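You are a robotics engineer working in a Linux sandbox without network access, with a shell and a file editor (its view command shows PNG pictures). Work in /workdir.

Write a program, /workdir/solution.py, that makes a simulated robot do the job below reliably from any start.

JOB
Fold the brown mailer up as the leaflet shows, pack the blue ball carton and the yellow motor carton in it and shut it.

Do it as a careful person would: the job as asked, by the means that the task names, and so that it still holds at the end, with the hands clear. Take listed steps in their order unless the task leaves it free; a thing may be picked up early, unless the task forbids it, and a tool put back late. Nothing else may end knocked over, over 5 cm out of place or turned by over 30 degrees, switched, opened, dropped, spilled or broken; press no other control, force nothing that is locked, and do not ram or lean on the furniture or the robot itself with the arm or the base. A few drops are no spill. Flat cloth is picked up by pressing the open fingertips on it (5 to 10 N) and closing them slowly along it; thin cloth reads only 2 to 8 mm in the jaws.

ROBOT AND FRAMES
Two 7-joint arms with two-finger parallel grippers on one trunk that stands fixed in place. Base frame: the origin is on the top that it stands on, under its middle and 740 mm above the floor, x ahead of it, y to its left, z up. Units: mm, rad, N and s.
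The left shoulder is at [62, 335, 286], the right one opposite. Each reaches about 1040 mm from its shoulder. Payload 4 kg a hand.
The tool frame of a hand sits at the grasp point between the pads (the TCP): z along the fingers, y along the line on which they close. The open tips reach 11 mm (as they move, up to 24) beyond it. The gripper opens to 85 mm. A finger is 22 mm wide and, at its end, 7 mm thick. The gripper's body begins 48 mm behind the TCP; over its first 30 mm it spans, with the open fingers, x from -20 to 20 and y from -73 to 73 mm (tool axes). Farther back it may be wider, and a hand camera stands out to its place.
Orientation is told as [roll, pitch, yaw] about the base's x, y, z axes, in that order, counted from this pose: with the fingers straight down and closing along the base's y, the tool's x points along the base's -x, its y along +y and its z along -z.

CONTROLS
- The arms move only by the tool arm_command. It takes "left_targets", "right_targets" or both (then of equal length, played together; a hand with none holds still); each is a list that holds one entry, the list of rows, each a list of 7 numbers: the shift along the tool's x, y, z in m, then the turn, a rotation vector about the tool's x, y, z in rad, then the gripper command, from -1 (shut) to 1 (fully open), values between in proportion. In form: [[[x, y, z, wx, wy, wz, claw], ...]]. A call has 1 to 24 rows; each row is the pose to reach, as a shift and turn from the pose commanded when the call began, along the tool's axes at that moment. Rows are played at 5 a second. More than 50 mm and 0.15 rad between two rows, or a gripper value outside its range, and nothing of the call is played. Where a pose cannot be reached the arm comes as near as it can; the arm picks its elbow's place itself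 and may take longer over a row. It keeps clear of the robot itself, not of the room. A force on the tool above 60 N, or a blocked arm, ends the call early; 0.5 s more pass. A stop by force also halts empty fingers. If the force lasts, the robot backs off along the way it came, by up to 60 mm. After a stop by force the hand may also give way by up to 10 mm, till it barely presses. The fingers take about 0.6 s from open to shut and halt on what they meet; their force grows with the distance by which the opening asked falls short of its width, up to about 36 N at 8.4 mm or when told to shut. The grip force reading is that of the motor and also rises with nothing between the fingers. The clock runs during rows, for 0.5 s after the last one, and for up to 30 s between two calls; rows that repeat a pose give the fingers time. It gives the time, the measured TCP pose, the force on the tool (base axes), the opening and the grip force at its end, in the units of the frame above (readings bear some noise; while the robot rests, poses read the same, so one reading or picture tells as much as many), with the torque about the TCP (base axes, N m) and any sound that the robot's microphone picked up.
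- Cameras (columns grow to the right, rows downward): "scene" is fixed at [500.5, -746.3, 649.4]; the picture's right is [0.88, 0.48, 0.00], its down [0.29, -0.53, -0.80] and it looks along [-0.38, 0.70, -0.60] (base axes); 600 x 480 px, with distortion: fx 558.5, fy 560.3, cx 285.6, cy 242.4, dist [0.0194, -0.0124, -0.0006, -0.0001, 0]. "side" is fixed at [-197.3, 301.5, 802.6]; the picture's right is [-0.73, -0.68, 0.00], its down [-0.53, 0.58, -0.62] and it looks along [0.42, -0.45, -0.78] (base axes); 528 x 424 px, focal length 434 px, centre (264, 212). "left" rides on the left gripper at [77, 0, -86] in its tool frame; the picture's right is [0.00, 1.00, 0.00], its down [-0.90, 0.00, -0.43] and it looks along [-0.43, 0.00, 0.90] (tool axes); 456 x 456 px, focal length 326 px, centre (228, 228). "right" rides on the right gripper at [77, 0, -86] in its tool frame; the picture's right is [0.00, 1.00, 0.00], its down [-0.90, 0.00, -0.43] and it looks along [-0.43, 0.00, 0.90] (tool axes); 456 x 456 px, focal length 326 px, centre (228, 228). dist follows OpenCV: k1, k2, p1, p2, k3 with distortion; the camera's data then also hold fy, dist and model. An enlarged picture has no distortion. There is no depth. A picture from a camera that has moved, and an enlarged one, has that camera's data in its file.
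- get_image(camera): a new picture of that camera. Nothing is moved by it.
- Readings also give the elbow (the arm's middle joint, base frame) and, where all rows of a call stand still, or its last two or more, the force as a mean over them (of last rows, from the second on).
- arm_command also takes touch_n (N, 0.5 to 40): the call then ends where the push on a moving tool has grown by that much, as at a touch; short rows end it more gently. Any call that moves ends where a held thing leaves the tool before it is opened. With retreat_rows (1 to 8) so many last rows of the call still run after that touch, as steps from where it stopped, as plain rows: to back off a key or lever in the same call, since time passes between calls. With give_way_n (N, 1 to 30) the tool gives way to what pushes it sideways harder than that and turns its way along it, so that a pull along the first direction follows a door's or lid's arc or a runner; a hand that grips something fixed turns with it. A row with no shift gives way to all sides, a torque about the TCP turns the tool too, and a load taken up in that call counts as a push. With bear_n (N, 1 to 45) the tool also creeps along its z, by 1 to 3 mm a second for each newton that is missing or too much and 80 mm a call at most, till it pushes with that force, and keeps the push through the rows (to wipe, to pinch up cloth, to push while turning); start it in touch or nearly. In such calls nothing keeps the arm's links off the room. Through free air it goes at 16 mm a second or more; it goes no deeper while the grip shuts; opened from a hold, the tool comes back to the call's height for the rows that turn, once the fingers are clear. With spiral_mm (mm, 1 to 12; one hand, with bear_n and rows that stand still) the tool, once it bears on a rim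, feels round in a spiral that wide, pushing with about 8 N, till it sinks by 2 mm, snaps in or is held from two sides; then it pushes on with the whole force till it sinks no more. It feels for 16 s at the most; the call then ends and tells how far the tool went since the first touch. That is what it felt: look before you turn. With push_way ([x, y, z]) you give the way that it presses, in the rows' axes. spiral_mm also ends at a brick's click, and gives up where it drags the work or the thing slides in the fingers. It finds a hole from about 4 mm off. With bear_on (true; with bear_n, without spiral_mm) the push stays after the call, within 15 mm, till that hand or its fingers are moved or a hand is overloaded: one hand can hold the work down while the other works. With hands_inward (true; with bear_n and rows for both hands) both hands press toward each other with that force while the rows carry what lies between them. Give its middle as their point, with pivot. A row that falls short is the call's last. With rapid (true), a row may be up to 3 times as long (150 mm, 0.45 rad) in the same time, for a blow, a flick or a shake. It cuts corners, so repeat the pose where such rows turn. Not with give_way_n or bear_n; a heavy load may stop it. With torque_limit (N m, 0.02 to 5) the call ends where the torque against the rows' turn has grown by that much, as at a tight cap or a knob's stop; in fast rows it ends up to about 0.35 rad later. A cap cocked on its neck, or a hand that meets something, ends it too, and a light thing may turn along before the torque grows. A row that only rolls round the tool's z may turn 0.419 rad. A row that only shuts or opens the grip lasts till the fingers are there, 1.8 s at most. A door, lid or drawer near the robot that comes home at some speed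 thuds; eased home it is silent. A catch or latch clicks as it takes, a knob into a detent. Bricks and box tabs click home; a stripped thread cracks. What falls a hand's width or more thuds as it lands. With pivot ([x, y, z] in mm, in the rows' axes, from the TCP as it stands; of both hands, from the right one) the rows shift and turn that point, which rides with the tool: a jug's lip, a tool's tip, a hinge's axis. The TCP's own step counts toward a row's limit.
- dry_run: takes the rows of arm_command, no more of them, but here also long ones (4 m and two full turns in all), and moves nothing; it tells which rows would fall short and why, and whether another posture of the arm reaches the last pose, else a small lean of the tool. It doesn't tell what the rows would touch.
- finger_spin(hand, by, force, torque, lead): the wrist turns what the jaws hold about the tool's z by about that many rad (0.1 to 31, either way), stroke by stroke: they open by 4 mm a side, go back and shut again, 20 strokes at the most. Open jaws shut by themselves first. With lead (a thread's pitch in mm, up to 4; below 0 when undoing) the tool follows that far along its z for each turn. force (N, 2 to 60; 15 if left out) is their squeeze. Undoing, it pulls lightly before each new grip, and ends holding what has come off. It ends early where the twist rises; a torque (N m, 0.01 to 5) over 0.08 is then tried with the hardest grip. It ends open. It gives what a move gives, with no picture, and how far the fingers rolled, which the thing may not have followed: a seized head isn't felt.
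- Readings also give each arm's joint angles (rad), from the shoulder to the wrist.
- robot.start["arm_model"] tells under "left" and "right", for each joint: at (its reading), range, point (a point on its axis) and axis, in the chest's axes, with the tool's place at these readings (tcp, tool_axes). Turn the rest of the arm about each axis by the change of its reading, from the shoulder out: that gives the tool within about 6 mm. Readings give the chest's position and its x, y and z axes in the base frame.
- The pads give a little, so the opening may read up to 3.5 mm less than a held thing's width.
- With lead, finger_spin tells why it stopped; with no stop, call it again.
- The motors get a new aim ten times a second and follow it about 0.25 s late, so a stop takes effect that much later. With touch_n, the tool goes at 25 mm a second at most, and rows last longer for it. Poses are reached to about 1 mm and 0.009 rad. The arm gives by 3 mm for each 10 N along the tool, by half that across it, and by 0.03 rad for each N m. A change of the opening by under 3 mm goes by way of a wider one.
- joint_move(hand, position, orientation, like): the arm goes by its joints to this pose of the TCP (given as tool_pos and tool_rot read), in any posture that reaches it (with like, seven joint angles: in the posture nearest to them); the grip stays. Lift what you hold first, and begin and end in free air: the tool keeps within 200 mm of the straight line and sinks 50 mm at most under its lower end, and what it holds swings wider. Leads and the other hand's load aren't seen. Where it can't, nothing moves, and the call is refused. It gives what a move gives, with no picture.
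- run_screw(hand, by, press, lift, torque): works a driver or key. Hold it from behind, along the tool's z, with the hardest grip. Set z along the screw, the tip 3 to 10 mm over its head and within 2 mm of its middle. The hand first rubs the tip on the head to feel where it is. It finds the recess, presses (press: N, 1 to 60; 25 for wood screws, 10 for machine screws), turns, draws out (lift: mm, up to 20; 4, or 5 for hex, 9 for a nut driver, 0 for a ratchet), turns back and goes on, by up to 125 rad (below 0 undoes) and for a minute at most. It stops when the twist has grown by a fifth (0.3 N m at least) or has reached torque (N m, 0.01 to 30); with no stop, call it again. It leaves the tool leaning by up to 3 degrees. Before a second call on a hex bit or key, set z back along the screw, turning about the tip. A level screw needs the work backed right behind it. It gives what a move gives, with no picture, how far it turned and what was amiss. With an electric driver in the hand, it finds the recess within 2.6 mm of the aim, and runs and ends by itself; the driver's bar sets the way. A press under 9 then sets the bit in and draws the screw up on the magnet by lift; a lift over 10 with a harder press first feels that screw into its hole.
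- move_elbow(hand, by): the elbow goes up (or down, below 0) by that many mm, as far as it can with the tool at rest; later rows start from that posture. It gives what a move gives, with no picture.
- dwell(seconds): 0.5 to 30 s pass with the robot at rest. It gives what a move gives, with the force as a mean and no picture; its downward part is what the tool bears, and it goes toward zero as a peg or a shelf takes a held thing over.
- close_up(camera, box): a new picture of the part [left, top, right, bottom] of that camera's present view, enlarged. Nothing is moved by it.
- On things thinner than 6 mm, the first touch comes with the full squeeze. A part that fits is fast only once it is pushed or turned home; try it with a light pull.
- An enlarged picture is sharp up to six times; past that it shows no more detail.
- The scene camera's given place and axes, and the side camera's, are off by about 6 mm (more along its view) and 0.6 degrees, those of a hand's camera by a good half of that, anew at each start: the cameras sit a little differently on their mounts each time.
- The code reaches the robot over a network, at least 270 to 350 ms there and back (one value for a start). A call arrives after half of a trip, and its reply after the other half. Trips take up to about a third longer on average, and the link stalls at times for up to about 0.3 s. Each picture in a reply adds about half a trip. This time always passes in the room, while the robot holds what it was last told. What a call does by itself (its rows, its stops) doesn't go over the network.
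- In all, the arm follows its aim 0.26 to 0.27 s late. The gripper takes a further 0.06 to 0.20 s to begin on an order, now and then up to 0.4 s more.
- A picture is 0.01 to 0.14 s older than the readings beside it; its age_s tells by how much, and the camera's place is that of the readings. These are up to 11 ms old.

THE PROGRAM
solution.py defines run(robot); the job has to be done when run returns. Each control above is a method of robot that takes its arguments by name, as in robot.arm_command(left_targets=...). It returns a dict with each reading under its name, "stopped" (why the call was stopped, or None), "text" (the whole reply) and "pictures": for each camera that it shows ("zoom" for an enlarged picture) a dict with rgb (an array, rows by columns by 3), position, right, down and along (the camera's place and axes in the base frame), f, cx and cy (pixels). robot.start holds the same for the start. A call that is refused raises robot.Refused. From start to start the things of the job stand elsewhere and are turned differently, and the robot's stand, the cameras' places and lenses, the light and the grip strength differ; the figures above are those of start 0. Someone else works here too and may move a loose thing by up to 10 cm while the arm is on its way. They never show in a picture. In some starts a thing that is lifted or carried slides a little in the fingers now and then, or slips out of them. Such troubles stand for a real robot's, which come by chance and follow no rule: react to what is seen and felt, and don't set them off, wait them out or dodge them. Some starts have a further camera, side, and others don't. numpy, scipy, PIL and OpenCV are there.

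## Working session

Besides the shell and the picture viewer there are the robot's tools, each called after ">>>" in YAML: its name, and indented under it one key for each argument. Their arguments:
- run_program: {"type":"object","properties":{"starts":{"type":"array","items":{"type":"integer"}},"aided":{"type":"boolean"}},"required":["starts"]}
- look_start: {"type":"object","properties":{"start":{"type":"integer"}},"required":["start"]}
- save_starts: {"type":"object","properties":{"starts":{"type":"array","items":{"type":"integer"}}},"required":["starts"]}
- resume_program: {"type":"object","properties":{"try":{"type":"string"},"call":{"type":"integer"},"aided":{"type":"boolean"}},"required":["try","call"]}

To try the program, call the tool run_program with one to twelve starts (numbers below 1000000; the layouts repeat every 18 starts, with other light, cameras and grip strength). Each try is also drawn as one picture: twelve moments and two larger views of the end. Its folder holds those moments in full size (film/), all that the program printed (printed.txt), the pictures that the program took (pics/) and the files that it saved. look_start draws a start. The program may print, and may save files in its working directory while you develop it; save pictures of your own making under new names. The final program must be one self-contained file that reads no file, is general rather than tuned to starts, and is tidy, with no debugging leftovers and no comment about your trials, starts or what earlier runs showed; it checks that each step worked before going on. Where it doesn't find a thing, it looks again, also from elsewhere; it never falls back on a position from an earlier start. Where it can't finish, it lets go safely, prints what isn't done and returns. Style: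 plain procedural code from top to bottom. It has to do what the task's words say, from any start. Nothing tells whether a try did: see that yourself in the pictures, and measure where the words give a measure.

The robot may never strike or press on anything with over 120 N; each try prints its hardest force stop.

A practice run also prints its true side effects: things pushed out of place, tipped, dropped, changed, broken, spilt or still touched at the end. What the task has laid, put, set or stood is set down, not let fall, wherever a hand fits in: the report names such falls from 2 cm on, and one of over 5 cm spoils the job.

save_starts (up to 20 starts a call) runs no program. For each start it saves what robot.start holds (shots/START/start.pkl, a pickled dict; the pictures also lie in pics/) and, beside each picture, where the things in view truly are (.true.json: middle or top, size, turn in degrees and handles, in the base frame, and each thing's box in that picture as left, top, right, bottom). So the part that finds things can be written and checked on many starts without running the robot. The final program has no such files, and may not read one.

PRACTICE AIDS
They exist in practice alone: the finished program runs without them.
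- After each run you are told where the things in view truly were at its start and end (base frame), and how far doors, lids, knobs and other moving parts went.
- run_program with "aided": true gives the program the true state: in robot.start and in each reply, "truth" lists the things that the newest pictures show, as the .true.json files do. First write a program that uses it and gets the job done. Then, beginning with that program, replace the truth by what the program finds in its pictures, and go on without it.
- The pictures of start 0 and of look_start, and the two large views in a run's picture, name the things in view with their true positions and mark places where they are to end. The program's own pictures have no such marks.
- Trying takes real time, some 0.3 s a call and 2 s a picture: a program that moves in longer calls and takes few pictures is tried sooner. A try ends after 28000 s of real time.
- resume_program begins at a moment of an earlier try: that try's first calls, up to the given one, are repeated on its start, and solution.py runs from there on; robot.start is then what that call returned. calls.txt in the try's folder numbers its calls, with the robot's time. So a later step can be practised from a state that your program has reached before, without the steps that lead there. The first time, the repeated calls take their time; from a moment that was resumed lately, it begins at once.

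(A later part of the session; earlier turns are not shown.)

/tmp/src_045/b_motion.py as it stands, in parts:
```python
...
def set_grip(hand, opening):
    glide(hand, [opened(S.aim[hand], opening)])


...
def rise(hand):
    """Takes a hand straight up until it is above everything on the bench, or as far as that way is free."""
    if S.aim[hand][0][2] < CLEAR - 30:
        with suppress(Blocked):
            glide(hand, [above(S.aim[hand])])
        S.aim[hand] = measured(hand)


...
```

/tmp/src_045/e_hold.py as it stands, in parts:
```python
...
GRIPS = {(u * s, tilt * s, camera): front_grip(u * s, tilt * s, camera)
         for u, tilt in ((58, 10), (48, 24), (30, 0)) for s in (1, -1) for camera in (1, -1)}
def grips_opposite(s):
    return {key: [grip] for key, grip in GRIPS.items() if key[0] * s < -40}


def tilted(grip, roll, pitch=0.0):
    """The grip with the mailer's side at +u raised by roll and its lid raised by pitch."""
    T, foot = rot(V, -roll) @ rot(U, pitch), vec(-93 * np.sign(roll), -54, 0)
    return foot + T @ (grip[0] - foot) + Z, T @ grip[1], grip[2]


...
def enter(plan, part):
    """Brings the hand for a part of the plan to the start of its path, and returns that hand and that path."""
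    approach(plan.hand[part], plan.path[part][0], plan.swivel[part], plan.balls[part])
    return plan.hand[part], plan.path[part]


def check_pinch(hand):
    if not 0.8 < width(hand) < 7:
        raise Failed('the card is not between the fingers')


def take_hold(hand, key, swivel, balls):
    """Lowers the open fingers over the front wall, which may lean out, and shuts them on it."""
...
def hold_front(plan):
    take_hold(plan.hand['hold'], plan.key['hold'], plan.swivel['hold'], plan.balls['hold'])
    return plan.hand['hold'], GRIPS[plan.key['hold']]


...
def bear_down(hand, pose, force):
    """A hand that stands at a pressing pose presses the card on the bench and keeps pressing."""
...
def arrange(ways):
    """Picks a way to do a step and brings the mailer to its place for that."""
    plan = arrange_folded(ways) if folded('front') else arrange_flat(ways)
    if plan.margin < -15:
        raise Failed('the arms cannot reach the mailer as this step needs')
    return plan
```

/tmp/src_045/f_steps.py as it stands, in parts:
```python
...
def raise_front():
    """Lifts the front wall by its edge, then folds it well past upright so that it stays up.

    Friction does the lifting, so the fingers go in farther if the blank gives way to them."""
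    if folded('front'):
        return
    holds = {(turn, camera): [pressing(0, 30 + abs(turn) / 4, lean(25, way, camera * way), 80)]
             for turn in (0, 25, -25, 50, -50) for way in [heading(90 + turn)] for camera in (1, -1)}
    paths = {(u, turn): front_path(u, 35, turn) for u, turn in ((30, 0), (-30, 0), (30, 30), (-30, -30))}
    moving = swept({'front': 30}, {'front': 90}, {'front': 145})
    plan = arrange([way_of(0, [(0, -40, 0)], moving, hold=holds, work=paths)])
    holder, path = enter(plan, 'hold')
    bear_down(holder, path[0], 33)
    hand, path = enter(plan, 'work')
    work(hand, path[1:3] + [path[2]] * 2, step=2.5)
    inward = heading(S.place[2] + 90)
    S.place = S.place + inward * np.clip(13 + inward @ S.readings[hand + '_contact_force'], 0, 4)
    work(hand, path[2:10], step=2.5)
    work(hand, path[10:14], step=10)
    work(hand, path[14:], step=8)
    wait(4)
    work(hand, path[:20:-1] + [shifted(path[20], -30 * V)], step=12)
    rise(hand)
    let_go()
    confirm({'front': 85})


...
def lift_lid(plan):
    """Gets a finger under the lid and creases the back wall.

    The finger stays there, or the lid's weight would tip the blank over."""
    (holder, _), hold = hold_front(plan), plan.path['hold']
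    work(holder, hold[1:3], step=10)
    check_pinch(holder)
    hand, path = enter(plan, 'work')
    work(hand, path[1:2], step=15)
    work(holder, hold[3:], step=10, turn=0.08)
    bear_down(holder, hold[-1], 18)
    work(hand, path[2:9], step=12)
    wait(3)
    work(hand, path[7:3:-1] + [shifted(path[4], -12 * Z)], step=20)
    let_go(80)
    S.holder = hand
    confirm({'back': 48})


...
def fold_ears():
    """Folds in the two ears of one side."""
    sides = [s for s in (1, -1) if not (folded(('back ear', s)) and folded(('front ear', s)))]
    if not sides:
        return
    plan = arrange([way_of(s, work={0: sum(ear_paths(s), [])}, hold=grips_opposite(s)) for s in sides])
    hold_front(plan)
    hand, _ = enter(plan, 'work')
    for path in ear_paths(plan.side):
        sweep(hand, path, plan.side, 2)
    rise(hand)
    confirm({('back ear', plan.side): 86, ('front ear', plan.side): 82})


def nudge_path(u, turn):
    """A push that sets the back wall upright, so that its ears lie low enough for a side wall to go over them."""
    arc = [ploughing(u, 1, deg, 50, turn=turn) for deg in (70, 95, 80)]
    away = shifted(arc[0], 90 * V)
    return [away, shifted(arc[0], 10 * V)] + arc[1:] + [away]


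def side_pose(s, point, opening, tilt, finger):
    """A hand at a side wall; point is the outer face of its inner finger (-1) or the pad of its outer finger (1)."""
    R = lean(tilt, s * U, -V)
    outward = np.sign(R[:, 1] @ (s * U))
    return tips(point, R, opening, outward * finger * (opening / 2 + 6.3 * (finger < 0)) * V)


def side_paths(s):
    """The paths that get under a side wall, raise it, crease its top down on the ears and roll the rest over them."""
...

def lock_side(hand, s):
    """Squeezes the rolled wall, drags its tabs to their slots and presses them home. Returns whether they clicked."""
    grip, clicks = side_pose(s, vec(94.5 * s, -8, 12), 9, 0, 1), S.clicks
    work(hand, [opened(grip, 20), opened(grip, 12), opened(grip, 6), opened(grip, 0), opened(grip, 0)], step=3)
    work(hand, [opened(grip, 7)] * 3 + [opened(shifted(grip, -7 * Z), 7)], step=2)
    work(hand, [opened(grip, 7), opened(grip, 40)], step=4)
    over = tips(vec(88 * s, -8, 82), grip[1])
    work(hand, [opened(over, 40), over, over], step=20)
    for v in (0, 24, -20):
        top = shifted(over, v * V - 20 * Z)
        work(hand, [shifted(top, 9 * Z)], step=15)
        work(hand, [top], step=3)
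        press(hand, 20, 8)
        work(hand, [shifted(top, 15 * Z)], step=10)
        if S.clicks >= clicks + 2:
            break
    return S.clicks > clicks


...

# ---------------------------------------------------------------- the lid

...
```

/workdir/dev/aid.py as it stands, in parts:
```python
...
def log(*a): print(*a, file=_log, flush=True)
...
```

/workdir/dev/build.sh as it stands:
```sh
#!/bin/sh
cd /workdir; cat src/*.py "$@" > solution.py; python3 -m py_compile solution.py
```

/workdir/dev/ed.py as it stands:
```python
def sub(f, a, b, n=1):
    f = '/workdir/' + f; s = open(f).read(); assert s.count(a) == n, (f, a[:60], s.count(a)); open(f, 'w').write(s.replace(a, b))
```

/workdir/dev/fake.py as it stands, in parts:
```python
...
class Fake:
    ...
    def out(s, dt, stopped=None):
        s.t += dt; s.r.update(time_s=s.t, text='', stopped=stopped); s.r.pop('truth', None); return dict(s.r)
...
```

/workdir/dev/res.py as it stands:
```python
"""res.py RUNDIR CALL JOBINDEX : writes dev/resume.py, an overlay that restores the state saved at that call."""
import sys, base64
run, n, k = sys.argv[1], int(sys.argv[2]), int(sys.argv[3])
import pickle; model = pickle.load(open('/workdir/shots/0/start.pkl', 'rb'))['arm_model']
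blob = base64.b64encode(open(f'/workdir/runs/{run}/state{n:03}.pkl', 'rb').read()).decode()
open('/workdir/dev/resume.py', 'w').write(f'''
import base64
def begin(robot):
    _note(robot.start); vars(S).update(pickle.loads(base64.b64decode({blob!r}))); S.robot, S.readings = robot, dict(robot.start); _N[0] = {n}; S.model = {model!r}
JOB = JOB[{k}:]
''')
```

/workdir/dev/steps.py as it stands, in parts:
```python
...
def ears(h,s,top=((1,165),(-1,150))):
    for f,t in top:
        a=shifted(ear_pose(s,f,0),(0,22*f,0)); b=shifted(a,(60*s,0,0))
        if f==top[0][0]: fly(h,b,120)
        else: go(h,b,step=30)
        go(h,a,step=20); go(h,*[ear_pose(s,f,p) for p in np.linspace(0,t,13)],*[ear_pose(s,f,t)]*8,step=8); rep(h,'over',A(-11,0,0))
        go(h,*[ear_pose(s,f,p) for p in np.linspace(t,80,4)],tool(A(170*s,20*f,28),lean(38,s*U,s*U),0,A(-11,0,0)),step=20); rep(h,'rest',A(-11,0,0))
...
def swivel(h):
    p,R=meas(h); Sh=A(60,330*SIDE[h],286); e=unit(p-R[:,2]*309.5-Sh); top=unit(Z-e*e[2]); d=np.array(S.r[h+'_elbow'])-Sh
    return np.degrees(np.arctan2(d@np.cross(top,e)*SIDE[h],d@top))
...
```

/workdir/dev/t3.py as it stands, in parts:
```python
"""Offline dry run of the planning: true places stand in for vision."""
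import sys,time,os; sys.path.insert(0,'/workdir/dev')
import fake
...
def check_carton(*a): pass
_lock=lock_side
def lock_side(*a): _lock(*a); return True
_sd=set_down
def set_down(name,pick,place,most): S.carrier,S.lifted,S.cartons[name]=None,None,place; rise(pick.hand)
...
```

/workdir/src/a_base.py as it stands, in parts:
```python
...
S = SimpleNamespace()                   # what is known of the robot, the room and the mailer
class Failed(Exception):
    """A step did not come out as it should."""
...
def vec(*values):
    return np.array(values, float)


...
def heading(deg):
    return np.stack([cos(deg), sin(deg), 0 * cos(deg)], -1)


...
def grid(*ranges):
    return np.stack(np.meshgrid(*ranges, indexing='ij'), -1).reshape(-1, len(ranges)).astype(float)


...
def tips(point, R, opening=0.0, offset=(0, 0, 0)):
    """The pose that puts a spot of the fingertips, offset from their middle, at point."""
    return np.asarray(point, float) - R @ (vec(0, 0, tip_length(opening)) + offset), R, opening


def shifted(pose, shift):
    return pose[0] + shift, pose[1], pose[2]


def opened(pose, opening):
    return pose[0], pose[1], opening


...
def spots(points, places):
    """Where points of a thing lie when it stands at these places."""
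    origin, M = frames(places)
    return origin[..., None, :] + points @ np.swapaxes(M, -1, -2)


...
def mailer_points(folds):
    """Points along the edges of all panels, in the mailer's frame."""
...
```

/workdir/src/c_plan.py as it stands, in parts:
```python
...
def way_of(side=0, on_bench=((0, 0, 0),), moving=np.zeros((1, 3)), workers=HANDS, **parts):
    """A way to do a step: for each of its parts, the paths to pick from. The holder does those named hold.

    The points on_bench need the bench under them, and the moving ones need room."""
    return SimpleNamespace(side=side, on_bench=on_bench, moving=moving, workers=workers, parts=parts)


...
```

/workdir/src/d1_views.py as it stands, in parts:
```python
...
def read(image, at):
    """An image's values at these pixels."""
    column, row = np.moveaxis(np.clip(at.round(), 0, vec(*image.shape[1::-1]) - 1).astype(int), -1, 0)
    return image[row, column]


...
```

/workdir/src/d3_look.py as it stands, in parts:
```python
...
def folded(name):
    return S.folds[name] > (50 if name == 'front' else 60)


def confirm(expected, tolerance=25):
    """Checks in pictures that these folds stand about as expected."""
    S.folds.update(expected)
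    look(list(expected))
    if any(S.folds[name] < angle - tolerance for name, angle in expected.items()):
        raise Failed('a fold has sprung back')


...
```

```bash
cd /workdir && cat > /tmp/e3.py <<'EOF'
import sys,re; sys.path.insert(0,'/workdir/dev')
from ed import sub
f='src/f_steps.py'
sub(f,'''    bear_down(holder, path[0], 33)
    hand, path = enter(plan, 'work')
    work(hand, path[1:3] + [path[2]] * 2, step=2.5)
    inward = heading(S.place[2] + 90)
''','''    bear_down(holder, path[0], 33)
    along, inward = heading(S.place[2]), heading(S.place[2] + 90)
    press(holder, 33, 1, shift=0.6 * along * (along @ S.readings[holder + '_contact_force']), bear_on=True)
    hand, path = enter(plan, 'work')
    work(hand, path[1:3] + [path[2]] * 2, step=2.5)
''')
sub(f,'''    """Folds in the two ears of one side."""
    sides = [s for s in (1, -1) if not (folded(('back ear', s)) and folded(('front ear', s)))]
''','''    """Folds in the two ears of one side, if there is a side whose wall lies flat and whose ears stand out."""
    sides = [s for s in (1, -1)
             if S.folds['outer', s] < 15 and min(S.folds['back ear', s], S.folds['front ear', s]) < 72]
''')
s=open(f).read()
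a=s.index('def lock_side(hand, s):'); b=s.index('# ---------------------------------------------------------------- the lid')
s=s[:a]+'''def raise_side(plan):
    """Tips the mailer to get a finger under a side wall, and raises that wall."""
    s, (holder, grip), (under, rising, _) = plan.side, hold_front(plan), side_paths(plan.side)
    if 'nudge' in plan.path:
        hand, path = enter(plan, 'nudge')
        work(hand, path[1:2], step=25)
        work(hand, path[2:3], step=6)
        work(hand, path[3:4], step=2)
        work(hand, path[4:], step=20)
    hand, _ = enter(plan, 'work')
    work(holder, [tilted(grip, 12 * s)], step=10, turn=0.08)
    check_pinch(holder)
    work(hand, under[1:], step=15)
    work(holder, [grip], step=10, turn=0.08)
    work(hand, rising, step=11)
    S.folds['outer', s] = 82
    S.folds = match_mailer(views_of(spots(mailer_points(S.folds), S.place)), [('outer', s)]).folds
    if S.folds['outer', s] < 15:
        raise Failed('the side wall did not come up')


def lock_side(hand, s):
    """Rolls a raised side wall over the ears, squeezes it, drags its tabs to their slots and presses them home."""
    rolling, grip, clicks = side_paths(s)[2], side_pose(s, vec(94.5 * s, -8, 12), 9, 0, 1), S.clicks
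    S.folds.update({('outer', s): 50, ('top', s): 40, ('inner', s): 60})
    work(hand, rolling[:2], step=6)
    work(hand, rolling[2:4], step=2.5, turn=0.05)
    work(hand, rolling[4:6], step=4, turn=0.06)
    work(hand, rolling[6:], step=3)
    work(hand, [opened(grip, 20), opened(grip, 12), opened(grip, 6), opened(grip, 0), opened(grip, 0)], step=3)
    work(hand, [opened(grip, 7)] * 3 + [opened(shifted(grip, -7 * Z), 7)], step=2)
    work(hand, [opened(grip, 7), opened(grip, 40)], step=4)
    over = tips(vec(88 * s, -8, 82), grip[1])
    work(hand, [opened(over, 40), over, over], step=20)
    for v in (0, 24, -20):
        top = shifted(over, v * V - 20 * Z)
        work(hand, [shifted(top, 9 * Z)], step=15)
        work(hand, [top], step=3)
        press(hand, 20, 8)
        work(hand, [shifted(top, 15 * Z)], step=10)
        if S.clicks >= clicks + 2:
            break
    if S.clicks == clicks:
        raise Failed('the tabs of a side wall did not click home')
    rise(hand)


def roll_side():
    """Locks one side wall over its ears. A try that fails may push the ears out, so they are then folded anew."""
    fold_ears()
    ways = []
    for s in (s for s in (1, -1) if s not in S.locked):
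        holds = {key: path + [tilted(path[0], 12 * s)] for key, path in grips_opposite(s).items()}
        ways.append(way_of(s, [(85 * s, 0, 0), (-93 * s, -20, 0)], grid((160 * s, 222 * s), (-55, 0, 55), [30]),
                           work={0: sum(side_paths(s), [])}, hold=holds))
        if not S.locked:
            ways[-1].parts['nudge'] = {turn: nudge_path(30 * s, turn * s) for turn in (0, 30, 55)}
    plan = arrange(ways)
    s = plan.side
    hold_front(plan)
    try:
        raise_side(plan)
        lock_side(plan.hand['work'], s)
    except Failed:
        S.folds.update({('front ear', s): 62, ('back ear', s): 62})
        raise
    S.folds.update({('top', s): 85, ('inner', s): 95, ('front ear', s): 90, ('back ear', s): 90})
    confirm({('outer', s): 90})
    S.locked.append(s)


'''+s[b:]
s=s.replace("""    s, (holder, grip), (under, rising, _) = plan.side, hold_front(plan), side_paths(plan.side)
""","""    s, holder, grip = plan.side, S.holder, GRIPS[S.grip]
    under, rising, _ = side_paths(s)
""")
open(f,'w').write(s)
sub('src/e_hold.py','''    take_hold(plan.hand['hold'], plan.key['hold'], plan.swivel['hold'], plan.balls['hold'])
    return plan.hand['hold'], GRIPS[plan.key['hold']]
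''','''    take_hold(plan.hand['hold'], plan.key['hold'], plan.swivel['hold'], plan.balls['hold'])
''')
sub(f,'''    (holder, _), hold = hold_front(plan), plan.path['hold']
''','''    holder, hold = plan.hand['hold'], plan.path['hold']
    hold_front(plan)
''')
sub('dev/t3.py','''_lock=lock_side
def lock_side(*a): _lock(*a); return True
''','''_press=press
def press(hand,force,*a,**k): _press(hand,force,*a,**k); S.clicks+=2*(force==20)
def views_of(p): return []
def match_mailer(v,u): return SimpleNamespace(folds=S.folds)
''')
EOF
python /tmp/e3.py; grep -n "folded(" src/*.py | cut -c1-140; ls runs/046_start1023/state*; cat > /tmp/exp3.py <<'EOF'

_tilted, _rs, _first = tilted, raise_side, [1]
def raise_side(plan):
    global tilted
    if _first:
        _first.pop(); tilted = lambda grip, *a: grip
    try: _rs(plan)
    finally: tilted = _tilted
JOB = JOB[:1]
EOF
sh dev/build.sh dev/aid.py && python dev/t3.py 15 8 2>&1 | tail -4 | cut -c1-500
```

```text
src/d3_look.py:177:def folded(name):
src/e_hold.py:165:def arrange_folded(ways):
src/e_hold.py:184:    plan = arrange_folded(ways) if folded('front') else arrange_flat(ways)
src/f_steps.py:30:    if folded('front'):
src/f_steps.py:304:    for s in (s for s in (1, -1) if not folded(('wing', s))):
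runs/046_start1023/state036.pkl
runs/046_start1023/state092.pkl
runs/046_start1023/state176.pkl
runs/046_start1023/state204.pkl
runs/046_start1023/state239.pkl
runs/046_start1023/state289.pkl
runs/046_start1023/state330.pkl
runs/046_start1023/state383.pkl
runs/046_start1023/state415.pkl
runs/046_start1023/state455.pkl
runs/046_start1023/state493.pkl
runs/046_start1023/state556.pkl
15 survey [28 @-51,-184,-92]raise_f [35 @313,122,-11]raise_b [45 @283,122,64]fold_ea [36 @163,152,-161]fold_ea [36 @313,332,-101]roll_si [27]roll_si [38 @343,332,-56]pack [45]pack [41 @253,302,-56]fold_wi [33 @283,302,-116]fold_wi [35 @313,332,169]shut_li The mailer is folded, packed and shut.
    952 64
8 survey [45]raise_f [36 @316,-347,145]raise_b [41 @316,-317,115]fold_ea [37 @316,-17,40]fold_ea [41 @286,-107,-65]roll_si [36 @196,-167,-170]roll_si [27]pack [41 @196,-167,175]pack [44 @196,-137,145]fold_wi [40 @316,-137,70]fold_wi [37 @226,-167,175]shut_li The mailer is folded, packed and shut.
    837 44
```

```bash
cd /workdir && python dev/res.py 046_start1023 289 6 && sh dev/build.sh dev/aid.py dev/resume.py /tmp/exp3.py
```

```text
(no output)
```

>>> resume_program:
  try: "046_start1023"
  call: 289
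  aided: true

```text
start 1023: the program ran to its end; ended at 827 s after 37 calls; force stops 0; side effects: none; picture: runs/052_start1023/film.png
truly, at the start (base frame, mm): brown mailer middle [48.0, -158.0, 2.0], turned -92.0 degrees; blue ball carton middle [262.0, -527.0, 13.0], turned 5.0 degrees; brown mailer inside top [52.0, -158.0, 3.0], turned -92.0 degrees; yellow motor carton middle [249.0, -452.0, 14.0], turned 14.0 degrees; mailer leaflet middle [454.0, -242.0, 133.0], turned -92.0 degrees; brown mailer tuck flap middle [294.0, -167.0, 2.0], turned to -0.0 degrees (shut 90.0, open 0.0); order tray middle [256.0, -490.0, 5.0], turned 10.0 degrees; brown mailer left lid wing middle [219.0, -60.0, 2.0], turned to 0.0 degrees (shut 90.0, open 0.0); brown mailer lid middle [215.0, -164.0, 2.0], turned to -0.0 degrees (shut 90.0, open 0.0); brown mailer right lid wing middle [212.0, -268.0, 2.0], turned to 0.0 degrees (shut 90.0, open 0.0); brown mailer left back ear middle [135.0, -47.0, 2.0], turned to 0.0 degrees (shut 90.0, open 0.0); brown mailer back wall middle [132.0, -161.0, 2.0], turned to -0.0 degrees (shut 90.0, open 0.0)
truly, at the end (base frame, mm): brown mailer middle [-48.0, -184.0, 2.0], turned -91.0 degrees; blue ball carton middle [262.0, -527.0, 13.0], turned 5.0 degrees; brown mailer inside top [-44.0, -184.0, 3.0], turned -91.0 degrees; yellow motor carton middle [249.0, -452.0, 14.0], turned 14.0 degrees; mailer leaflet middle [454.0, -242.0, 133.0], turned -92.0 degrees; brown mailer tuck flap middle [199.0, -186.0, 2.0], turned to -0.0 degrees (shut 90.0, open 0.0)
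truly, parts that move: brown mailer tuck flap turns from 90 (shut) to 0 (open) degrees: -0 at the start, -0 to -0 on the way, -0 at the end; brown mailer left lid wing turns from 90 (shut) to 0 (open) degrees: 0 at the start, 0 to 0 on the way, 0 at the end; brown mailer lid turns from 90 (shut) to 0 (open) degrees: -0 at the start, -0 to -0 on the way, -0 at the end; brown mailer right lid wing turns from 90 (shut) to 0 (open) degrees: 0 at the start, 0 to 0 on the way, 0 at the end; brown mailer left back ear turns from 90 (shut) to 0 (open) degrees: 0 at the start, 0 to 0 on the way, 0 at the end; brown mailer back wall turns from 90 (shut) to 0 (open) degrees: -0 at the start, -0 to -0 on the way, 0 at the end; brown mailer left outer wall turns from 90 (shut) to 0 (open) degrees: 0 at the start, 0 to 0 on the way, 0 at the end; brown mailer left inner wall turns from 90 (shut) to 0 (open) degrees: -0 at the start, -0 to -0 on the way, -0 at the end
Trying again, since the card is not between the fingers.
Trying again, since the mailer was not found, or does not look as it should.
Trying again, since the mailer was not found, or does not look as it should.
Trying again, since the mailer was not found, or does not look as it should.
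Stopped, since the mailer was not found, or does not look as it should. Not done: locking the other side wall.
```

```bash
cd /workdir && grep -v "choose\|detour" runs/052_start1023/log.txt | sed 's/q\[[^]]*\]//; s/front=90 back=.. flap=-10 //; s/+fe=90 +be=.. +o=90 +t=.. +i=.. //' | cut -c1-170 | grep "look\|raise_side\|!!\|==\|lock_side\|sweep" | head -50
```

```text
!! back_off Failed('the card is not between the fingers')
  look001 ['sc', 'si', 'le'] 0/190 doubt 32.5 3.0s [ 10.9 138.  -22.9] {'flap': '-9/-0'}
#298 445/737 joint look>go_and_see>swing_to l tip[ -4  15 283] F[ 0.2 -0.1 -0.3] w0.1   @-48,-184,-91  
  look002 ['sc', 'si', 'le', 'le'] 0/263 doubt 32.5 4.0s [  0.3 138.7 -22.7] {'flap': '-9/-0'}
#300 454/746 joint look>go_and_see>swing_to l tip[ 79 143 321] F[0.5 0.2 0.6] w0.1   @-48,-184,-91  
  look003 ['sc', 'si', 'le', 'le', 'le'] 2/334 doubt 32.5 4.9s [ -0.6 139.6 -23.1] {'flap': '-9/-0', '-w': '30/0'}
!! back_off Failed('the mailer was not found, or does not look as it should')
  look004 ['sc', 'si', 'le'] 1/148 doubt 27.4 2.8s [  9.8 138.4 -22.3] {'flap': '-9/-0'}
#306 472/761 joint look>go_and_see>swing_to l tip[ -6  14 283] F[-0.3 -0.8 -0.3] w0.1   @-48,-184,-91  
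  look005 ['sc', 'si', 'le', 'le'] 1/247 doubt 27.1 3.6s [  3.4 139.3 -20.6] {'flap': '-9/-0'}
#308 481/770 joint look>go_and_see>swing_to l tip[142   6 322] F[0.7 0.4 0.2] w0.1   @-48,-184,-91  
  look006 ['sc', 'si', 'le', 'le', 'le'] 0/331 doubt 23.1 4.7s [  6.2 131.8 -23. ] {'flap': '-9/-0'}
!! back_off Failed('the mailer was not found, or does not look as it should')
  look007 ['sc', 'si', 'le'] 1/148 doubt 27.4 2.7s [  9.9 138.4 -22.4] {'flap': '-9/-0'}
#314 498/786 joint look>go_and_see>swing_to l tip[ -6  14 283] F[ 0.2 -1.1  0.6] w0.1   @-48,-184,-91  
  look008 ['sc', 'si', 'le', 'le'] 1/250 doubt 27.1 3.6s [  1.5 138.3 -20.3] {'flap': '-9/-0'}
#316 507/795 joint look>go_and_see>swing_to l tip[142   5 321] F[-0.2 -0.3 -0.3] w0.1   @-48,-184,-91  
  look009 ['sc', 'si', 'le', 'le', 'le'] 0/316 doubt 26.6 4.2s [ 20.6 153.8 -24.4] {'flap': '-9/-0'}
!! back_off Failed('the mailer was not found, or does not look as it should')
  look010 ['sc', 'si', 'le'] 1/147 doubt 27.4 2.6s [  9.9 138.4 -22.4] {'flap': '-9/-0'}
#322 525/811 joint look>go_and_see>swing_to l tip[ -6  14 283] F[ 0.3  0.  -0.5] w0.1   @-48,-184,-91  
  look011 ['sc', 'si', 'le', 'le'] 1/251 doubt 27.1 3.0s [  2.2 138.6 -20.5] {'flap': '-9/-0'}
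#324 533/819 joint look>go_and_see>swing_to l tip[141   5 321] F[ 0.3  0.7 -0.4] w0.1   @-48,-184,-91  
  look012 ['sc', 'si', 'le', 'le', 'le'] 10/321 doubt 11.5 3.4s [ 60.5 158.4 -12.5] {'flap': '-9/-0'}
!! back_off Failed('the mailer was not found, or does not look as it should')
```

```bash
cd /workdir && cat > dev/sab.py <<'EOF'

# forced faults, to try the recoveries
_tilted, _rs, _lead, _F = tilted, raise_side, lead, {'side': 0, 'drop': 0}
def _kind(): return int(abs(S.robot.start['left_tool_pos'][0])) % 2
def raise_side(plan):
    global tilted
    _F['side'] += 1
    if _F['side'] == 1 + _kind():
        tilted = lambda grip, *a: grip; log('  FORCED side miss')
    try: _rs(plan)
    finally: tilted = _tilted
def lead(hand, poses, step):
    if S.carrier and not _F['drop'] and S.lifted == ('blue', 'yellow')[_kind()]:
        _F['drop'] = 1; log('  FORCED drop')
        _lead(hand, poses[:max(1, int(len(poses) * (0.55, 0.85)[_kind()]))], step); set_grip(hand, 70)
        raise Failed('the carton has slipped out of the fingers')
    _lead(hand, poses, step)
EOF
sh dev/build.sh dev/aid.py dev/sab.py
```

```text
(no output)
```

>>> run_program:
  starts: [1015,1016,1023,1019]
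  aided: true

```text
start 1015: the program ran to its end; ended at 1207 s after 584 calls; force stops 0; side effects: none; picture: runs/053_start1015/film.png
truly, at the start (base frame, mm): brown mailer middle [265.0, 201.0, 2.0], turned 96.0 degrees; blue ball carton middle [171.0, 616.0, 13.0], turned 146.0 degrees; brown mailer inside top [261.0, 200.0, 3.0], turned 96.0 degrees; yellow motor carton middle [133.0, 549.0, 14.0], turned 155.0 degrees; brown mailer left front ear middle [360.0, 97.0, 2.0], turned to -0.0 degrees (shut 90.0, open 0.0); brown mailer left inner wall middle [286.0, 11.0, 2.0], turned to -0.0 degrees (shut 90.0, open 0.0); brown mailer left wall top middle [282.0, 44.0, 2.0], turned to -0.0 degrees (shut 90.0, open 0.0); brown mailer left outer wall middle [279.0, 78.0, 2.0], turned to 0.0 degrees (shut 90.0, open 0.0); order tray middle [152.0, 583.0, 5.0], turned 150.0 degrees; brown mailer front wall middle [349.0, 210.0, 2.0], turned to -0.0 degrees (shut 90.0, open 0.0); brown mailer left back ear middle [195.0, 79.0, 2.0], turned to 0.0 degrees (shut 90.0, open 0.0); brown mailer back wall middle [181.0, 192.0, 2.0], turned to -0.0 degrees (shut 90.0, open 0.0); brown mailer left lid wing middle [110.0, 79.0, 2.0], turned to 0.0 degrees (shut 90.0, open 0.0); brown mailer right front ear middle [336.0, 323.0, 2.0], turned to -0.0 degrees (shut 90.0, open 0.0); brown mailer lid middle [99.0, 183.0, 2.0], turned to -0.0 degrees (shut 90.0, open 0.0); brown mailer right outer wall middle [252.0, 324.0, 2.0], turned to 0.0 degrees (shut 90.0, open 0.0)
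truly, at the end (base frame, mm): brown mailer left wall top middle [331.0, -159.0, 62.0], turned to 91.0 degrees (shut 90.0, open 0.0); brown mailer left lid wing middle [321.0, -158.0, 38.0], turned to 94.6 degrees (shut 90.0, open 0.0); brown mailer left outer wall middle [335.0, -159.0, 32.0], turned to 89.5 degrees (shut 90.0, open 0.0); brown mailer left inner wall middle [328.0, -158.0, 32.0], turned to 88.3 degrees (shut 90.0, open 0.0); brown mailer lid middle [242.0, -147.0, 60.0], turned to 91.3 degrees (shut 90.0, open 0.0); brown mailer back wall middle [235.0, -200.0, 32.0], turned to 91.3 degrees (shut 90.0, open 0.0); brown mailer right wall top middle [153.0, -135.0, 63.0], turned to 87.6 degrees (shut 90.0, open 0.0); brown mailer tuck flap middle [249.0, -96.0, 31.0], turned to 88.3 degrees (shut 90.0, open 0.0); brown mailer front wall middle [249.0, -93.0, 32.0], turned to 89.1 degrees (shut 90.0, open 0.0); brown mailer right lid wing middle [163.0, -137.0, 38.0], turned to 96.6 degrees (shut 90.0, open 0.0); brown mailer right inner wall middle [156.0, -136.0, 33.0], turned to 91.7 degrees (shut 90.0, open 0.0); brown mailer right outer wall middle [149.0, -135.0, 32.0], turned to 89.5 degrees (shut 90.0, open 0.0)
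truly, parts that move: brown mailer left front ear turns from 90 (shut) to 0 (open) degrees: -0 at the start, -14.9 to 144.6 on the way, 89.5 at the end; brown mailer left inner wall turns from 90 (shut) to 0 (open) degrees: -0 at the start, -0 to 99.1 on the way, 88.3 at the end; brown mailer left wall top turns from 90 (shut) to 0 (open) degrees: -0 at the start, -0 to 99.1 on the way, 91 at the end; brown mailer left outer wall turns from 90 (shut) to 0 (open) degrees: 0 at the start, -0.4 to 90.4 on the way, 89.5 at the end; brown mailer front wall turns from 90 (shut) to 0 (open) degrees: -0 at the start, -0 to 142 on the way, 89.1 at the end; brown mailer left back ear turns from 90 (shut) to 0 (open) degrees: 0 at the start, -66.9 to 152.5 on the way, 89.5 at the end; brown mailer back wall turns from 90 (shut) to 0 (open) degrees: -0 at the start, -0.4 to 159.3 on the way, 91.3 at the end; brown mailer left lid wing turns from 90 (shut) to 0 (open) degrees: 0 at the start, 0 to 162.4 on the way, 94.6 at the end
#35 t72 survey; #61 t141 raise_front; #126 t284 raise_back; #153 t344 fold_ears; #185 t414 fold_ears; Trying again, since the side wall did not come up.
MISS; #278 t600 roll_side; #331 t702 roll_side; Trying again, since the blue carton is not in the fingers.
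#390 t828 pack; Trying again, since the carton has slipped out of the fingers.
#439 t920 pack; #481 t1002 fold_wing; #523 t1084 fold_wing; #582 t1199 shut_lid; The mailer is folded, packed and shut.

start 1016: the program ran to its end; ended at 1207 s after 556 calls; force stops 0; side effects: none; picture: runs/053_start1016/film.png
truly, at the start (base frame, mm): brown mailer middle [260.0, -197.0, 2.0], turned 85.0 degrees; blue ball carton middle [82.0, 139.0, 13.0], turned 67.0 degrees; brown mailer inside top [256.0, -197.0, 3.0], turned 85.0 degrees; yellow motor carton middle [10.0, 162.0, 14.0], turned 77.0 degrees; brown mailer left front ear middle [333.0, -318.0, 2.0], turned to -0.0 degrees (shut 90.0, open 0.0); brown mailer front wall middle [344.0, -205.0, 2.0], turned to -0.0 degrees (shut 90.0, open 0.0); brown mailer left outer wall middle [249.0, -321.0, 2.0], turned to 0.0 degrees (shut 90.0, open 0.0); brown mailer left wall top middle [246.0, -355.0, 2.0], turned to -0.0 degrees (shut 90.0, open 0.0); brown mailer left inner wall middle [243.0, -388.0, 2.0], turned to -0.0 degrees (shut 90.0, open 0.0); brown mailer right front ear middle [353.0, -91.0, 2.0], turned to -0.0 degrees (shut 90.0, open 0.0); brown mailer right inner wall middle [276.0, -7.0, 2.0], turned to -0.0 degrees (shut 90.0, open 0.0); brown mailer left back ear middle [167.0, -303.0, 2.0], turned to 0.0 degrees (shut 90.0, open 0.0); brown mailer right wall top middle [274.0, -40.0, 2.0], turned to -0.0 degrees (shut 90.0, open 0.0); brown mailer right outer wall middle [271.0, -74.0, 2.0], turned to 0.0 degrees (shut 90.0, open 0.0); brown mailer back wall middle [175.0, -190.0, 2.0], turned to -0.0 degrees (shut 90.0, open 0.0)
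truly, at the end (base frame, mm): brown mailer middle [238.0, -178.0, 2.0], turned 173.0 degrees; brown mailer left wall top middle [327.0, -188.0, 63.0], turned to 88.8 degrees (shut 90.0, open 0.0); brown mailer back wall middle [232.0, -231.0, 32.0], turned to 91.3 degrees (shut 90.0, open 0.0); brown mailer left lid wing middle [316.0, -188.0, 38.0], turned to 98.9 degrees (shut 90.0, open 0.0); brown mailer left outer wall middle [331.0, -189.0, 32.0], turned to 89.5 degrees (shut 90.0, open 0.0); brown mailer left inner wall middle [324.0, -188.0, 33.0], turned to 90.5 degrees (shut 90.0, open 0.0); brown mailer lid middle [238.0, -178.0, 60.0], turned to 91.3 degrees (shut 90.0, open 0.0); brown mailer right wall top middle [148.0, -167.0, 62.0], turned to 91.7 degrees (shut 90.0, open 0.0); brown mailer tuck flap middle [244.0, -127.0, 31.0], turned to 88.3 degrees (shut 90.0, open 0.0); brown mailer front wall middle [244.0, -124.0, 32.0], turned to 89.1 degrees (shut 90.0, open 0.0); brown mailer right inner wall middle [152.0, -168.0, 32.0], turned to 87.6 degrees (shut 90.0, open 0.0); brown mailer right outer wall middle [145.0, -167.0, 32.0], turned to 89.6 degrees (shut 90.0, open 0.0)
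truly, parts that move: brown mailer left front ear turns from 90 (shut) to 0 (open) degrees: -0 at the start, -12.2 to 149.5 on the way, 89.5 at the end; brown mailer front wall turns from 90 (shut) to 0 (open) degrees: -0 at the start, -0 to 140.7 on the way, 89.1 at the end; brown mailer left outer wall turns from 90 (shut) to 0 (open) degrees: 0 at the start, -0.1 to 90.4 on the way, 89.5 at the end; brown mailer left wall top turns from 90 (shut) to 0 (open) degrees: -0 at the start, -0 to 98 on the way, 88.8 at the end; brown mailer left inner wall turns from 90 (shut) to 0 (open) degrees: -0 at the start, -0 to 107.5 on the way, 90.5 at the end; brown mailer right front ear turns from 90 (shut) to 0 (open) degrees: -0 at the start, -12.2 to 145.5 on the way, 89.5 at the end; brown mailer right inner wall turns from 90 (shut) to 0 (open) degrees: -0 at the start, -0 to 105.1 on the way, 87.6 at the end; brown mailer left back ear turns from 90 (shut) to 0 (open) degrees: 0 at the start, -54.3 to 156.4 on the way, 89.5 at the end
#35 t52 survey; #62 t137 raise_front; #112 t272 raise_back; #138 t332 fold_ears; #174 t409 fold_ears; #211 t493 roll_side; Trying again, since the side wall did not come up.
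MISS; #313 t703 roll_side; #348 t765 pack; Trying again, since the yellow carton is not in the fingers.
#413 t898 pack; #452 t986 fold_wing; #493 t1072 fold_wing; #554 t1197 shut_lid; The mailer is folded, packed and shut.

start 1023: the program ran to its end; ended at 1415 s after 623 calls; force stops 0; side effects: none; picture: runs/053_start1023/film.png
truly, at the start (base frame, mm): brown mailer middle [48.0, -158.0, 2.0], turned -92.0 degrees; blue ball carton middle [262.0, -527.0, 13.0], turned 5.0 degrees; brown mailer inside top [52.0, -158.0, 3.0], turned -92.0 degrees; yellow motor carton middle [249.0, -452.0, 14.0], turned 14.0 degrees; mailer leaflet middle [454.0, -242.0, 133.0], turned -92.0 degrees; brown mailer tuck flap middle [294.0, -167.0, 2.0], turned to -0.0 degrees (shut 90.0, open 0.0); order tray middle [256.0, -490.0, 5.0], turned 10.0 degrees; brown mailer left lid wing middle [219.0, -60.0, 2.0], turned to 0.0 degrees (shut 90.0, open 0.0); brown mailer lid middle [215.0, -164.0, 2.0], turned to -0.0 degrees (shut 90.0, open 0.0); brown mailer right lid wing middle [212.0, -268.0, 2.0], turned to 0.0 degrees (shut 90.0, open 0.0); brown mailer left back ear middle [135.0, -47.0, 2.0], turned to 0.0 degrees (shut 90.0, open 0.0); brown mailer back wall middle [132.0, -161.0, 2.0], turned to -0.0 degrees (shut 90.0, open 0.0)
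truly, at the end (base frame, mm): mailer leaflet middle [454.0, -242.0, 133.0], turned -92.0 degrees; brown mailer back wall middle [258.0, 242.0, 32.0], turned to 91.3 degrees (shut 90.0, open 0.0); brown mailer lid middle [236.0, 194.0, 60.0], turned to 91.3 degrees (shut 90.0, open 0.0); brown mailer right wall top middle [318.0, 156.0, 63.0], turned to 90.3 degrees (shut 90.0, open 0.0); brown mailer left wall top middle [154.0, 232.0, 63.0], turned to 90.6 degrees (shut 90.0, open 0.0); brown mailer left lid wing middle [164.0, 228.0, 38.0], turned to 97.6 degrees (shut 90.0, open 0.0); brown mailer right inner wall middle [314.0, 158.0, 33.0], turned to 89.1 degrees (shut 90.0, open 0.0); brown mailer right outer wall middle [321.0, 155.0, 32.0], turned to 89.5 degrees (shut 90.0, open 0.0); brown mailer left inner wall middle [157.0, 230.0, 33.0], turned to 88.8 degrees (shut 90.0, open 0.0); brown mailer left outer wall middle [151.0, 233.0, 32.0], turned to 89.5 degrees (shut 90.0, open 0.0); brown mailer tuck flap middle [214.0, 147.0, 31.0], turned to 88.3 degrees (shut 90.0, open 0.0); brown mailer front wall middle [213.0, 144.0, 32.0], turned to 89.1 degrees (shut 90.0, open 0.0)
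truly, parts that move: brown mailer tuck flap turns from 90 (shut) to 0 (open) degrees: -0 at the start, -0.1 to 112.3 on the way, 88.3 at the end; brown mailer left lid wing turns from 90 (shut) to 0 (open) degrees: 0 at the start, 0 to 166.2 on the way, 97.6 at the end; brown mailer lid turns from 90 (shut) to 0 (open) degrees: -0 at the start, -4.7 to 91.3 on the way, 91.3 at the end; brown mailer right lid wing turns from 90 (shut) to 0 (open) degrees: 0 at the start, 0 to 161.4 on the way, 94.5 at the end; brown mailer left back ear turns from 90 (shut) to 0 (open) degrees: 0 at the start, -66.7 to 150.1 on the way, 89.5 at the end; brown mailer back wall turns from 90 (shut) to 0 (open) degrees: -0 at the start, -0.5 to 159.2 on the way, 91.3 at the end; brown mailer left outer wall turns from 90 (shut) to 0 (open) degrees: 0 at the start, -0.1 to 90.4 on the way, 89.5 at the end; brown mailer left inner wall turns from 90 (shut) to 0 (open) degrees: -0 at the start, -0 to 105 on the way, 88.8 at the end
#36 t79 survey; #94 t247 raise_front; #176 t444 raise_back; #203 t504 fold_ears; #240 t590 fold_ears; #291 t714 roll_side; Trying again, since the side wall did not come up.
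MISS; #361 t881 roll_side; #416 t993 pack; Trying again, since the yellow carton is not in the fingers.
#481 t1117 pack; #520 t1193 fold_wing; #562 t1285 fold_wing; #621 t1404 shut_lid; The mailer is folded, packed and shut.

start 1019: the program ran to its end; ended at 1603 s after 690 calls; force stops 0; side effects: none; picture: runs/053_start1019/film.png
truly, at the start (base frame, mm): brown mailer middle [38.0, -157.0, 2.0], turned -93.0 degrees; blue ball carton middle [132.0, -586.0, 13.0], turned -108.0 degrees; brown mailer inside top [42.0, -157.0, 3.0], turned -93.0 degrees; yellow motor carton middle [206.0, -604.0, 14.0], turned -99.0 degrees; mailer leaflet middle [422.0, -35.0, 133.0], turned -74.0 degrees; order tray middle [169.0, -595.0, 5.0], turned -103.0 degrees; brown mailer right inner wall middle [28.0, -348.0, 2.0], turned to -0.0 degrees (shut 90.0, open 0.0); brown mailer tuck flap middle [285.0, -170.0, 2.0], turned to -0.0 degrees (shut 90.0, open 0.0); brown mailer right wall top middle [30.0, -315.0, 2.0], turned to -0.0 degrees (shut 90.0, open 0.0); brown mailer left lid wing middle [211.0, -62.0, 2.0], turned to 0.0 degrees (shut 90.0, open 0.0)
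truly, at the end (base frame, mm): mailer leaflet middle [422.0, -35.0, 133.0], turned -74.0 degrees; brown mailer right wall top middle [329.0, 400.0, 63.0], turned to 90.9 degrees (shut 90.0, open 0.0); brown mailer right outer wall middle [326.0, 402.0, 32.0], turned to 89.5 degrees (shut 90.0, open 0.0); brown mailer right inner wall middle [332.0, 398.0, 32.0], turned to 88.4 degrees (shut 90.0, open 0.0); brown mailer right lid wing middle [337.0, 393.0, 38.0], turned to 96.9 degrees (shut 90.0, open 0.0)
truly, parts that move: brown mailer right inner wall turns from 90 (shut) to 0 (open) degrees: -0 at the start, -0.1 to 100.1 on the way, 88.4 at the end; brown mailer tuck flap turns from 90 (shut) to 0 (open) degrees: -0 at the start, -13 to 115.7 on the way, 88.3 at the end; brown mailer right wall top turns from 90 (shut) to 0 (open) degrees: -0 at the start, -0.1 to 98.5 on the way, 90.9 at the end; brown mailer left lid wing turns from 90 (shut) to 0 (open) degrees: 0 at the start, -1.3 to 166.4 on the way, 97.2 at the end; brown mailer back wall turns from 90 (shut) to 0 (open) degrees: -0 at the start, -0.7 to 160.2 on the way, 91.3 at the end; brown mailer lid turns from 90 (shut) to 0 (open) degrees: -0 at the start, -4.1 to 91.3 on the way, 91.3 at the end; brown mailer right back ear turns from 90 (shut) to 0 (open) degrees: 0 at the start, -70.6 to 151.3 on the way, 89.5 at the end; brown mailer right lid wing turns from 90 (shut) to 0 (open) degrees: 0 at the start, 0 to 165.8 on the way, 96.9 at the end
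#36 t75 survey; #95 t238 raise_front; #193 t500 raise_back; #220 t560 fold_ears; #262 t656 fold_ears; #300 t736 roll_side; Trying again, since the side wall did not come up.
MISS; #402 t961 roll_side; #455 t1069 pack; Trying again, since the yellow carton is not in the fingers.
#537 t1231 pack; #580 t1329 fold_wing; #624 t1424 fold_wing; #688 t1587 shut_lid; The mailer is folded, packed and shut.
```

```bash
cd /workdir; ls; ls src dev; grep -B3 MISS runs/053_start*/log.txt | cut -c1-260; wc src/*.py
```

```text
__pycache__
dev
pics
runs
shots
solution.py
src
start0
dev:
aid.py
build.sh
drift.py
e1.py
e2.py
e3.py
e4.py
e5.py
e6.py
e7.py
e8.py
e9.py
ed.py
fake.py
geo.py
lg.sh
lgs.sh
lib.py
maps.pkl
mk.sh
mont.py
only_survey.py
q11.py
q4.py
res.py
resume.py
sab.py
sec.sh
side.py
steps.py
t1.py
t2.py
t3.py
t4.py
t5.py
truthlook.py
util.py
vl.py
x1.py
x2.py

src:
a_base.py
b_motion.py
c_plan.py
d1_views.py
d2_fit.py
d3_look.py
e_hold.py
f_steps.py
g_pack.py
h_run.py
runs/053_start1015/log.txt-#211 536/466 arm_c back_off>back_off>rise r tip[ 68 -54 277] F[ 0.4 -0.  -1.1] w18.8 q[ 1.9  0.2  0.9  1.8 -0.2  1.1  0.2] front=83 back=91 +fe=81 +be=83 -fe=80 -be=84 @302,89,-112  
runs/053_start1015/log.txt-#212 538/471 joint park>travel>swing_to r tip[241 121 315] F[ 0.1  0.2 -0.3] w18.8 q[ 0.8 -0.   0.2  1.8  0.   1.4  0. ] front=83 back=91 +fe=81 +be=83 -fe=80 -be=84 @302,89,-112  
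runs/053_start1015/log.txt-  look017 ['sc', 'si', 'le', 'ri'] 384/387 doubt 0.5 2.0s [ 1.4 -0.9 -0.2] {'+be': '91/83', '-fe': '62/80', '-be': '62/84'}
runs/053_start1015/log.txt:  MISS [ 1.4 -0.9 -0.2]
--
runs/053_start1016/log.txt-#247 745/574 joint park>travel>swing_to l tip[ -31 -398  315] F[ 0.1 -0.1  0.4] w18.7 q[ 2.1  0.3  2.   1.8 -0.2  1.4  0.4] front=90 back=87 flap=-10 +fe=90 +be=89 +o=90 +t=92 +i=87 -fe=84 -be=83 @242,-212,173  
runs/053_start1016/log.txt-#248 748/579 joint park>travel>swing_to r tip[-129  182  320] F[ 0.3 -1.6  0.8] w55.6 q[-0.2 -0.   0.1  1.8  0.   1.4  0. ] front=90 back=87 flap=-10 +fe=90 +be=89 +o=90 +t=92 +i=87 -fe=84 -be=83 @242,-212,173  
runs/053_start1016/log.txt-  look020 ['sc', 'si', 'ri'] 294/306 doubt 0.6 1.4s [0.2 0.5 0.1] {'+t': '85/92', '+i': '95/87', '-fe': '65/84', '-be': '62/83'}
runs/053_start1016/log.txt:  MISS [0.2 0.5 0.1]
--
runs/053_start1019/log.txt-#326 929/789 arm_c back_off>back_off>rise r tip[-65 -55 278] F[-0.5  0.3  0.1] w18.9 q[-0.3  0.3  0.   1.6 -0.3  1.6 -0.7] front=90 back=90 lid=2 flap=-13 +fe=80 +be=85 -fe=90 -be=90 -o=90 -t=89 -i=90 @317,-329,118  
runs/053_start1019/log.txt-#327 931/792 joint park>travel>swing_to r tip[-237    4  316] F[ 0.4 -0.2 -0.6] w18.9 q[-0.5  0.3  0.1  1.4 -0.   1.4  0. ] front=90 back=90 lid=2 flap=-13 +fe=80 +be=85 -fe=90 -be=90 -o=90 -t=89 -i=90 @317,-329,118  
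runs/053_start1019/log.txt-  look032 ['sc', 'si', 'le', 'ri'] 339/347 doubt 0.5 1.4s [ 0.8  1.2 -0.4] {'+fe': '62/80', '+be': '62/85'}
runs/053_start1019/log.txt:  MISS [ 0.8  1.2 -0.4]
--
runs/053_start1023/log.txt-  look030 ['sc', 'si', 'le', 'ri'] 164/227 doubt 0.7 1.8s [0.8 0.6 0. ] {'+i': '95/89', '-fe': '62/81', '-be': '62/84', '-o': '89/0', '-t': '85/1', '-i': '95/1'}
runs/053_start1023/log.txt-#326 871/799 joint look>go_and_see>swing_to l tip[ -84 -113  325] F[-0.4  0.  -0.1] w54.8 q[-1.2 -0.3 -0.   2.  -0.3  1.5 -1.2] front=90 back=84 +fe=90 +be=89 +o=90 +t=91 +i=89 +w=4 -fe=81 -be=84 @311,340,-101  
runs/053_start1023/log.txt-  look031 ['sc', 'si', 'le', 'ri', 'le'] 260/339 doubt 0.5 2.1s [1.2 0.5 0.1] {'+i': '95/89', '-fe': '62/81', '-o': '93/0', '-t': '85/1', '-i': '95/1'}
runs/053_start1023/log.txt:  MISS [1.2 0.5 0.1]
  211  1032  7362 src/a_base.py
  126   683  5684 src/b_motion.py
  365  2587 19519 src/c_plan.py
  175  1169  8500 src/d1_views.py
  185  1267  9849 src/d2_fit.py
  207  1325 10178 src/d3_look.py
  187   985  7347 src/e_hold.py
  390  2495 17232 src/f_steps.py
  145   829  6546 src/g_pack.py
   71   385  3284 src/h_run.py
 2062 12757 95501 total
```

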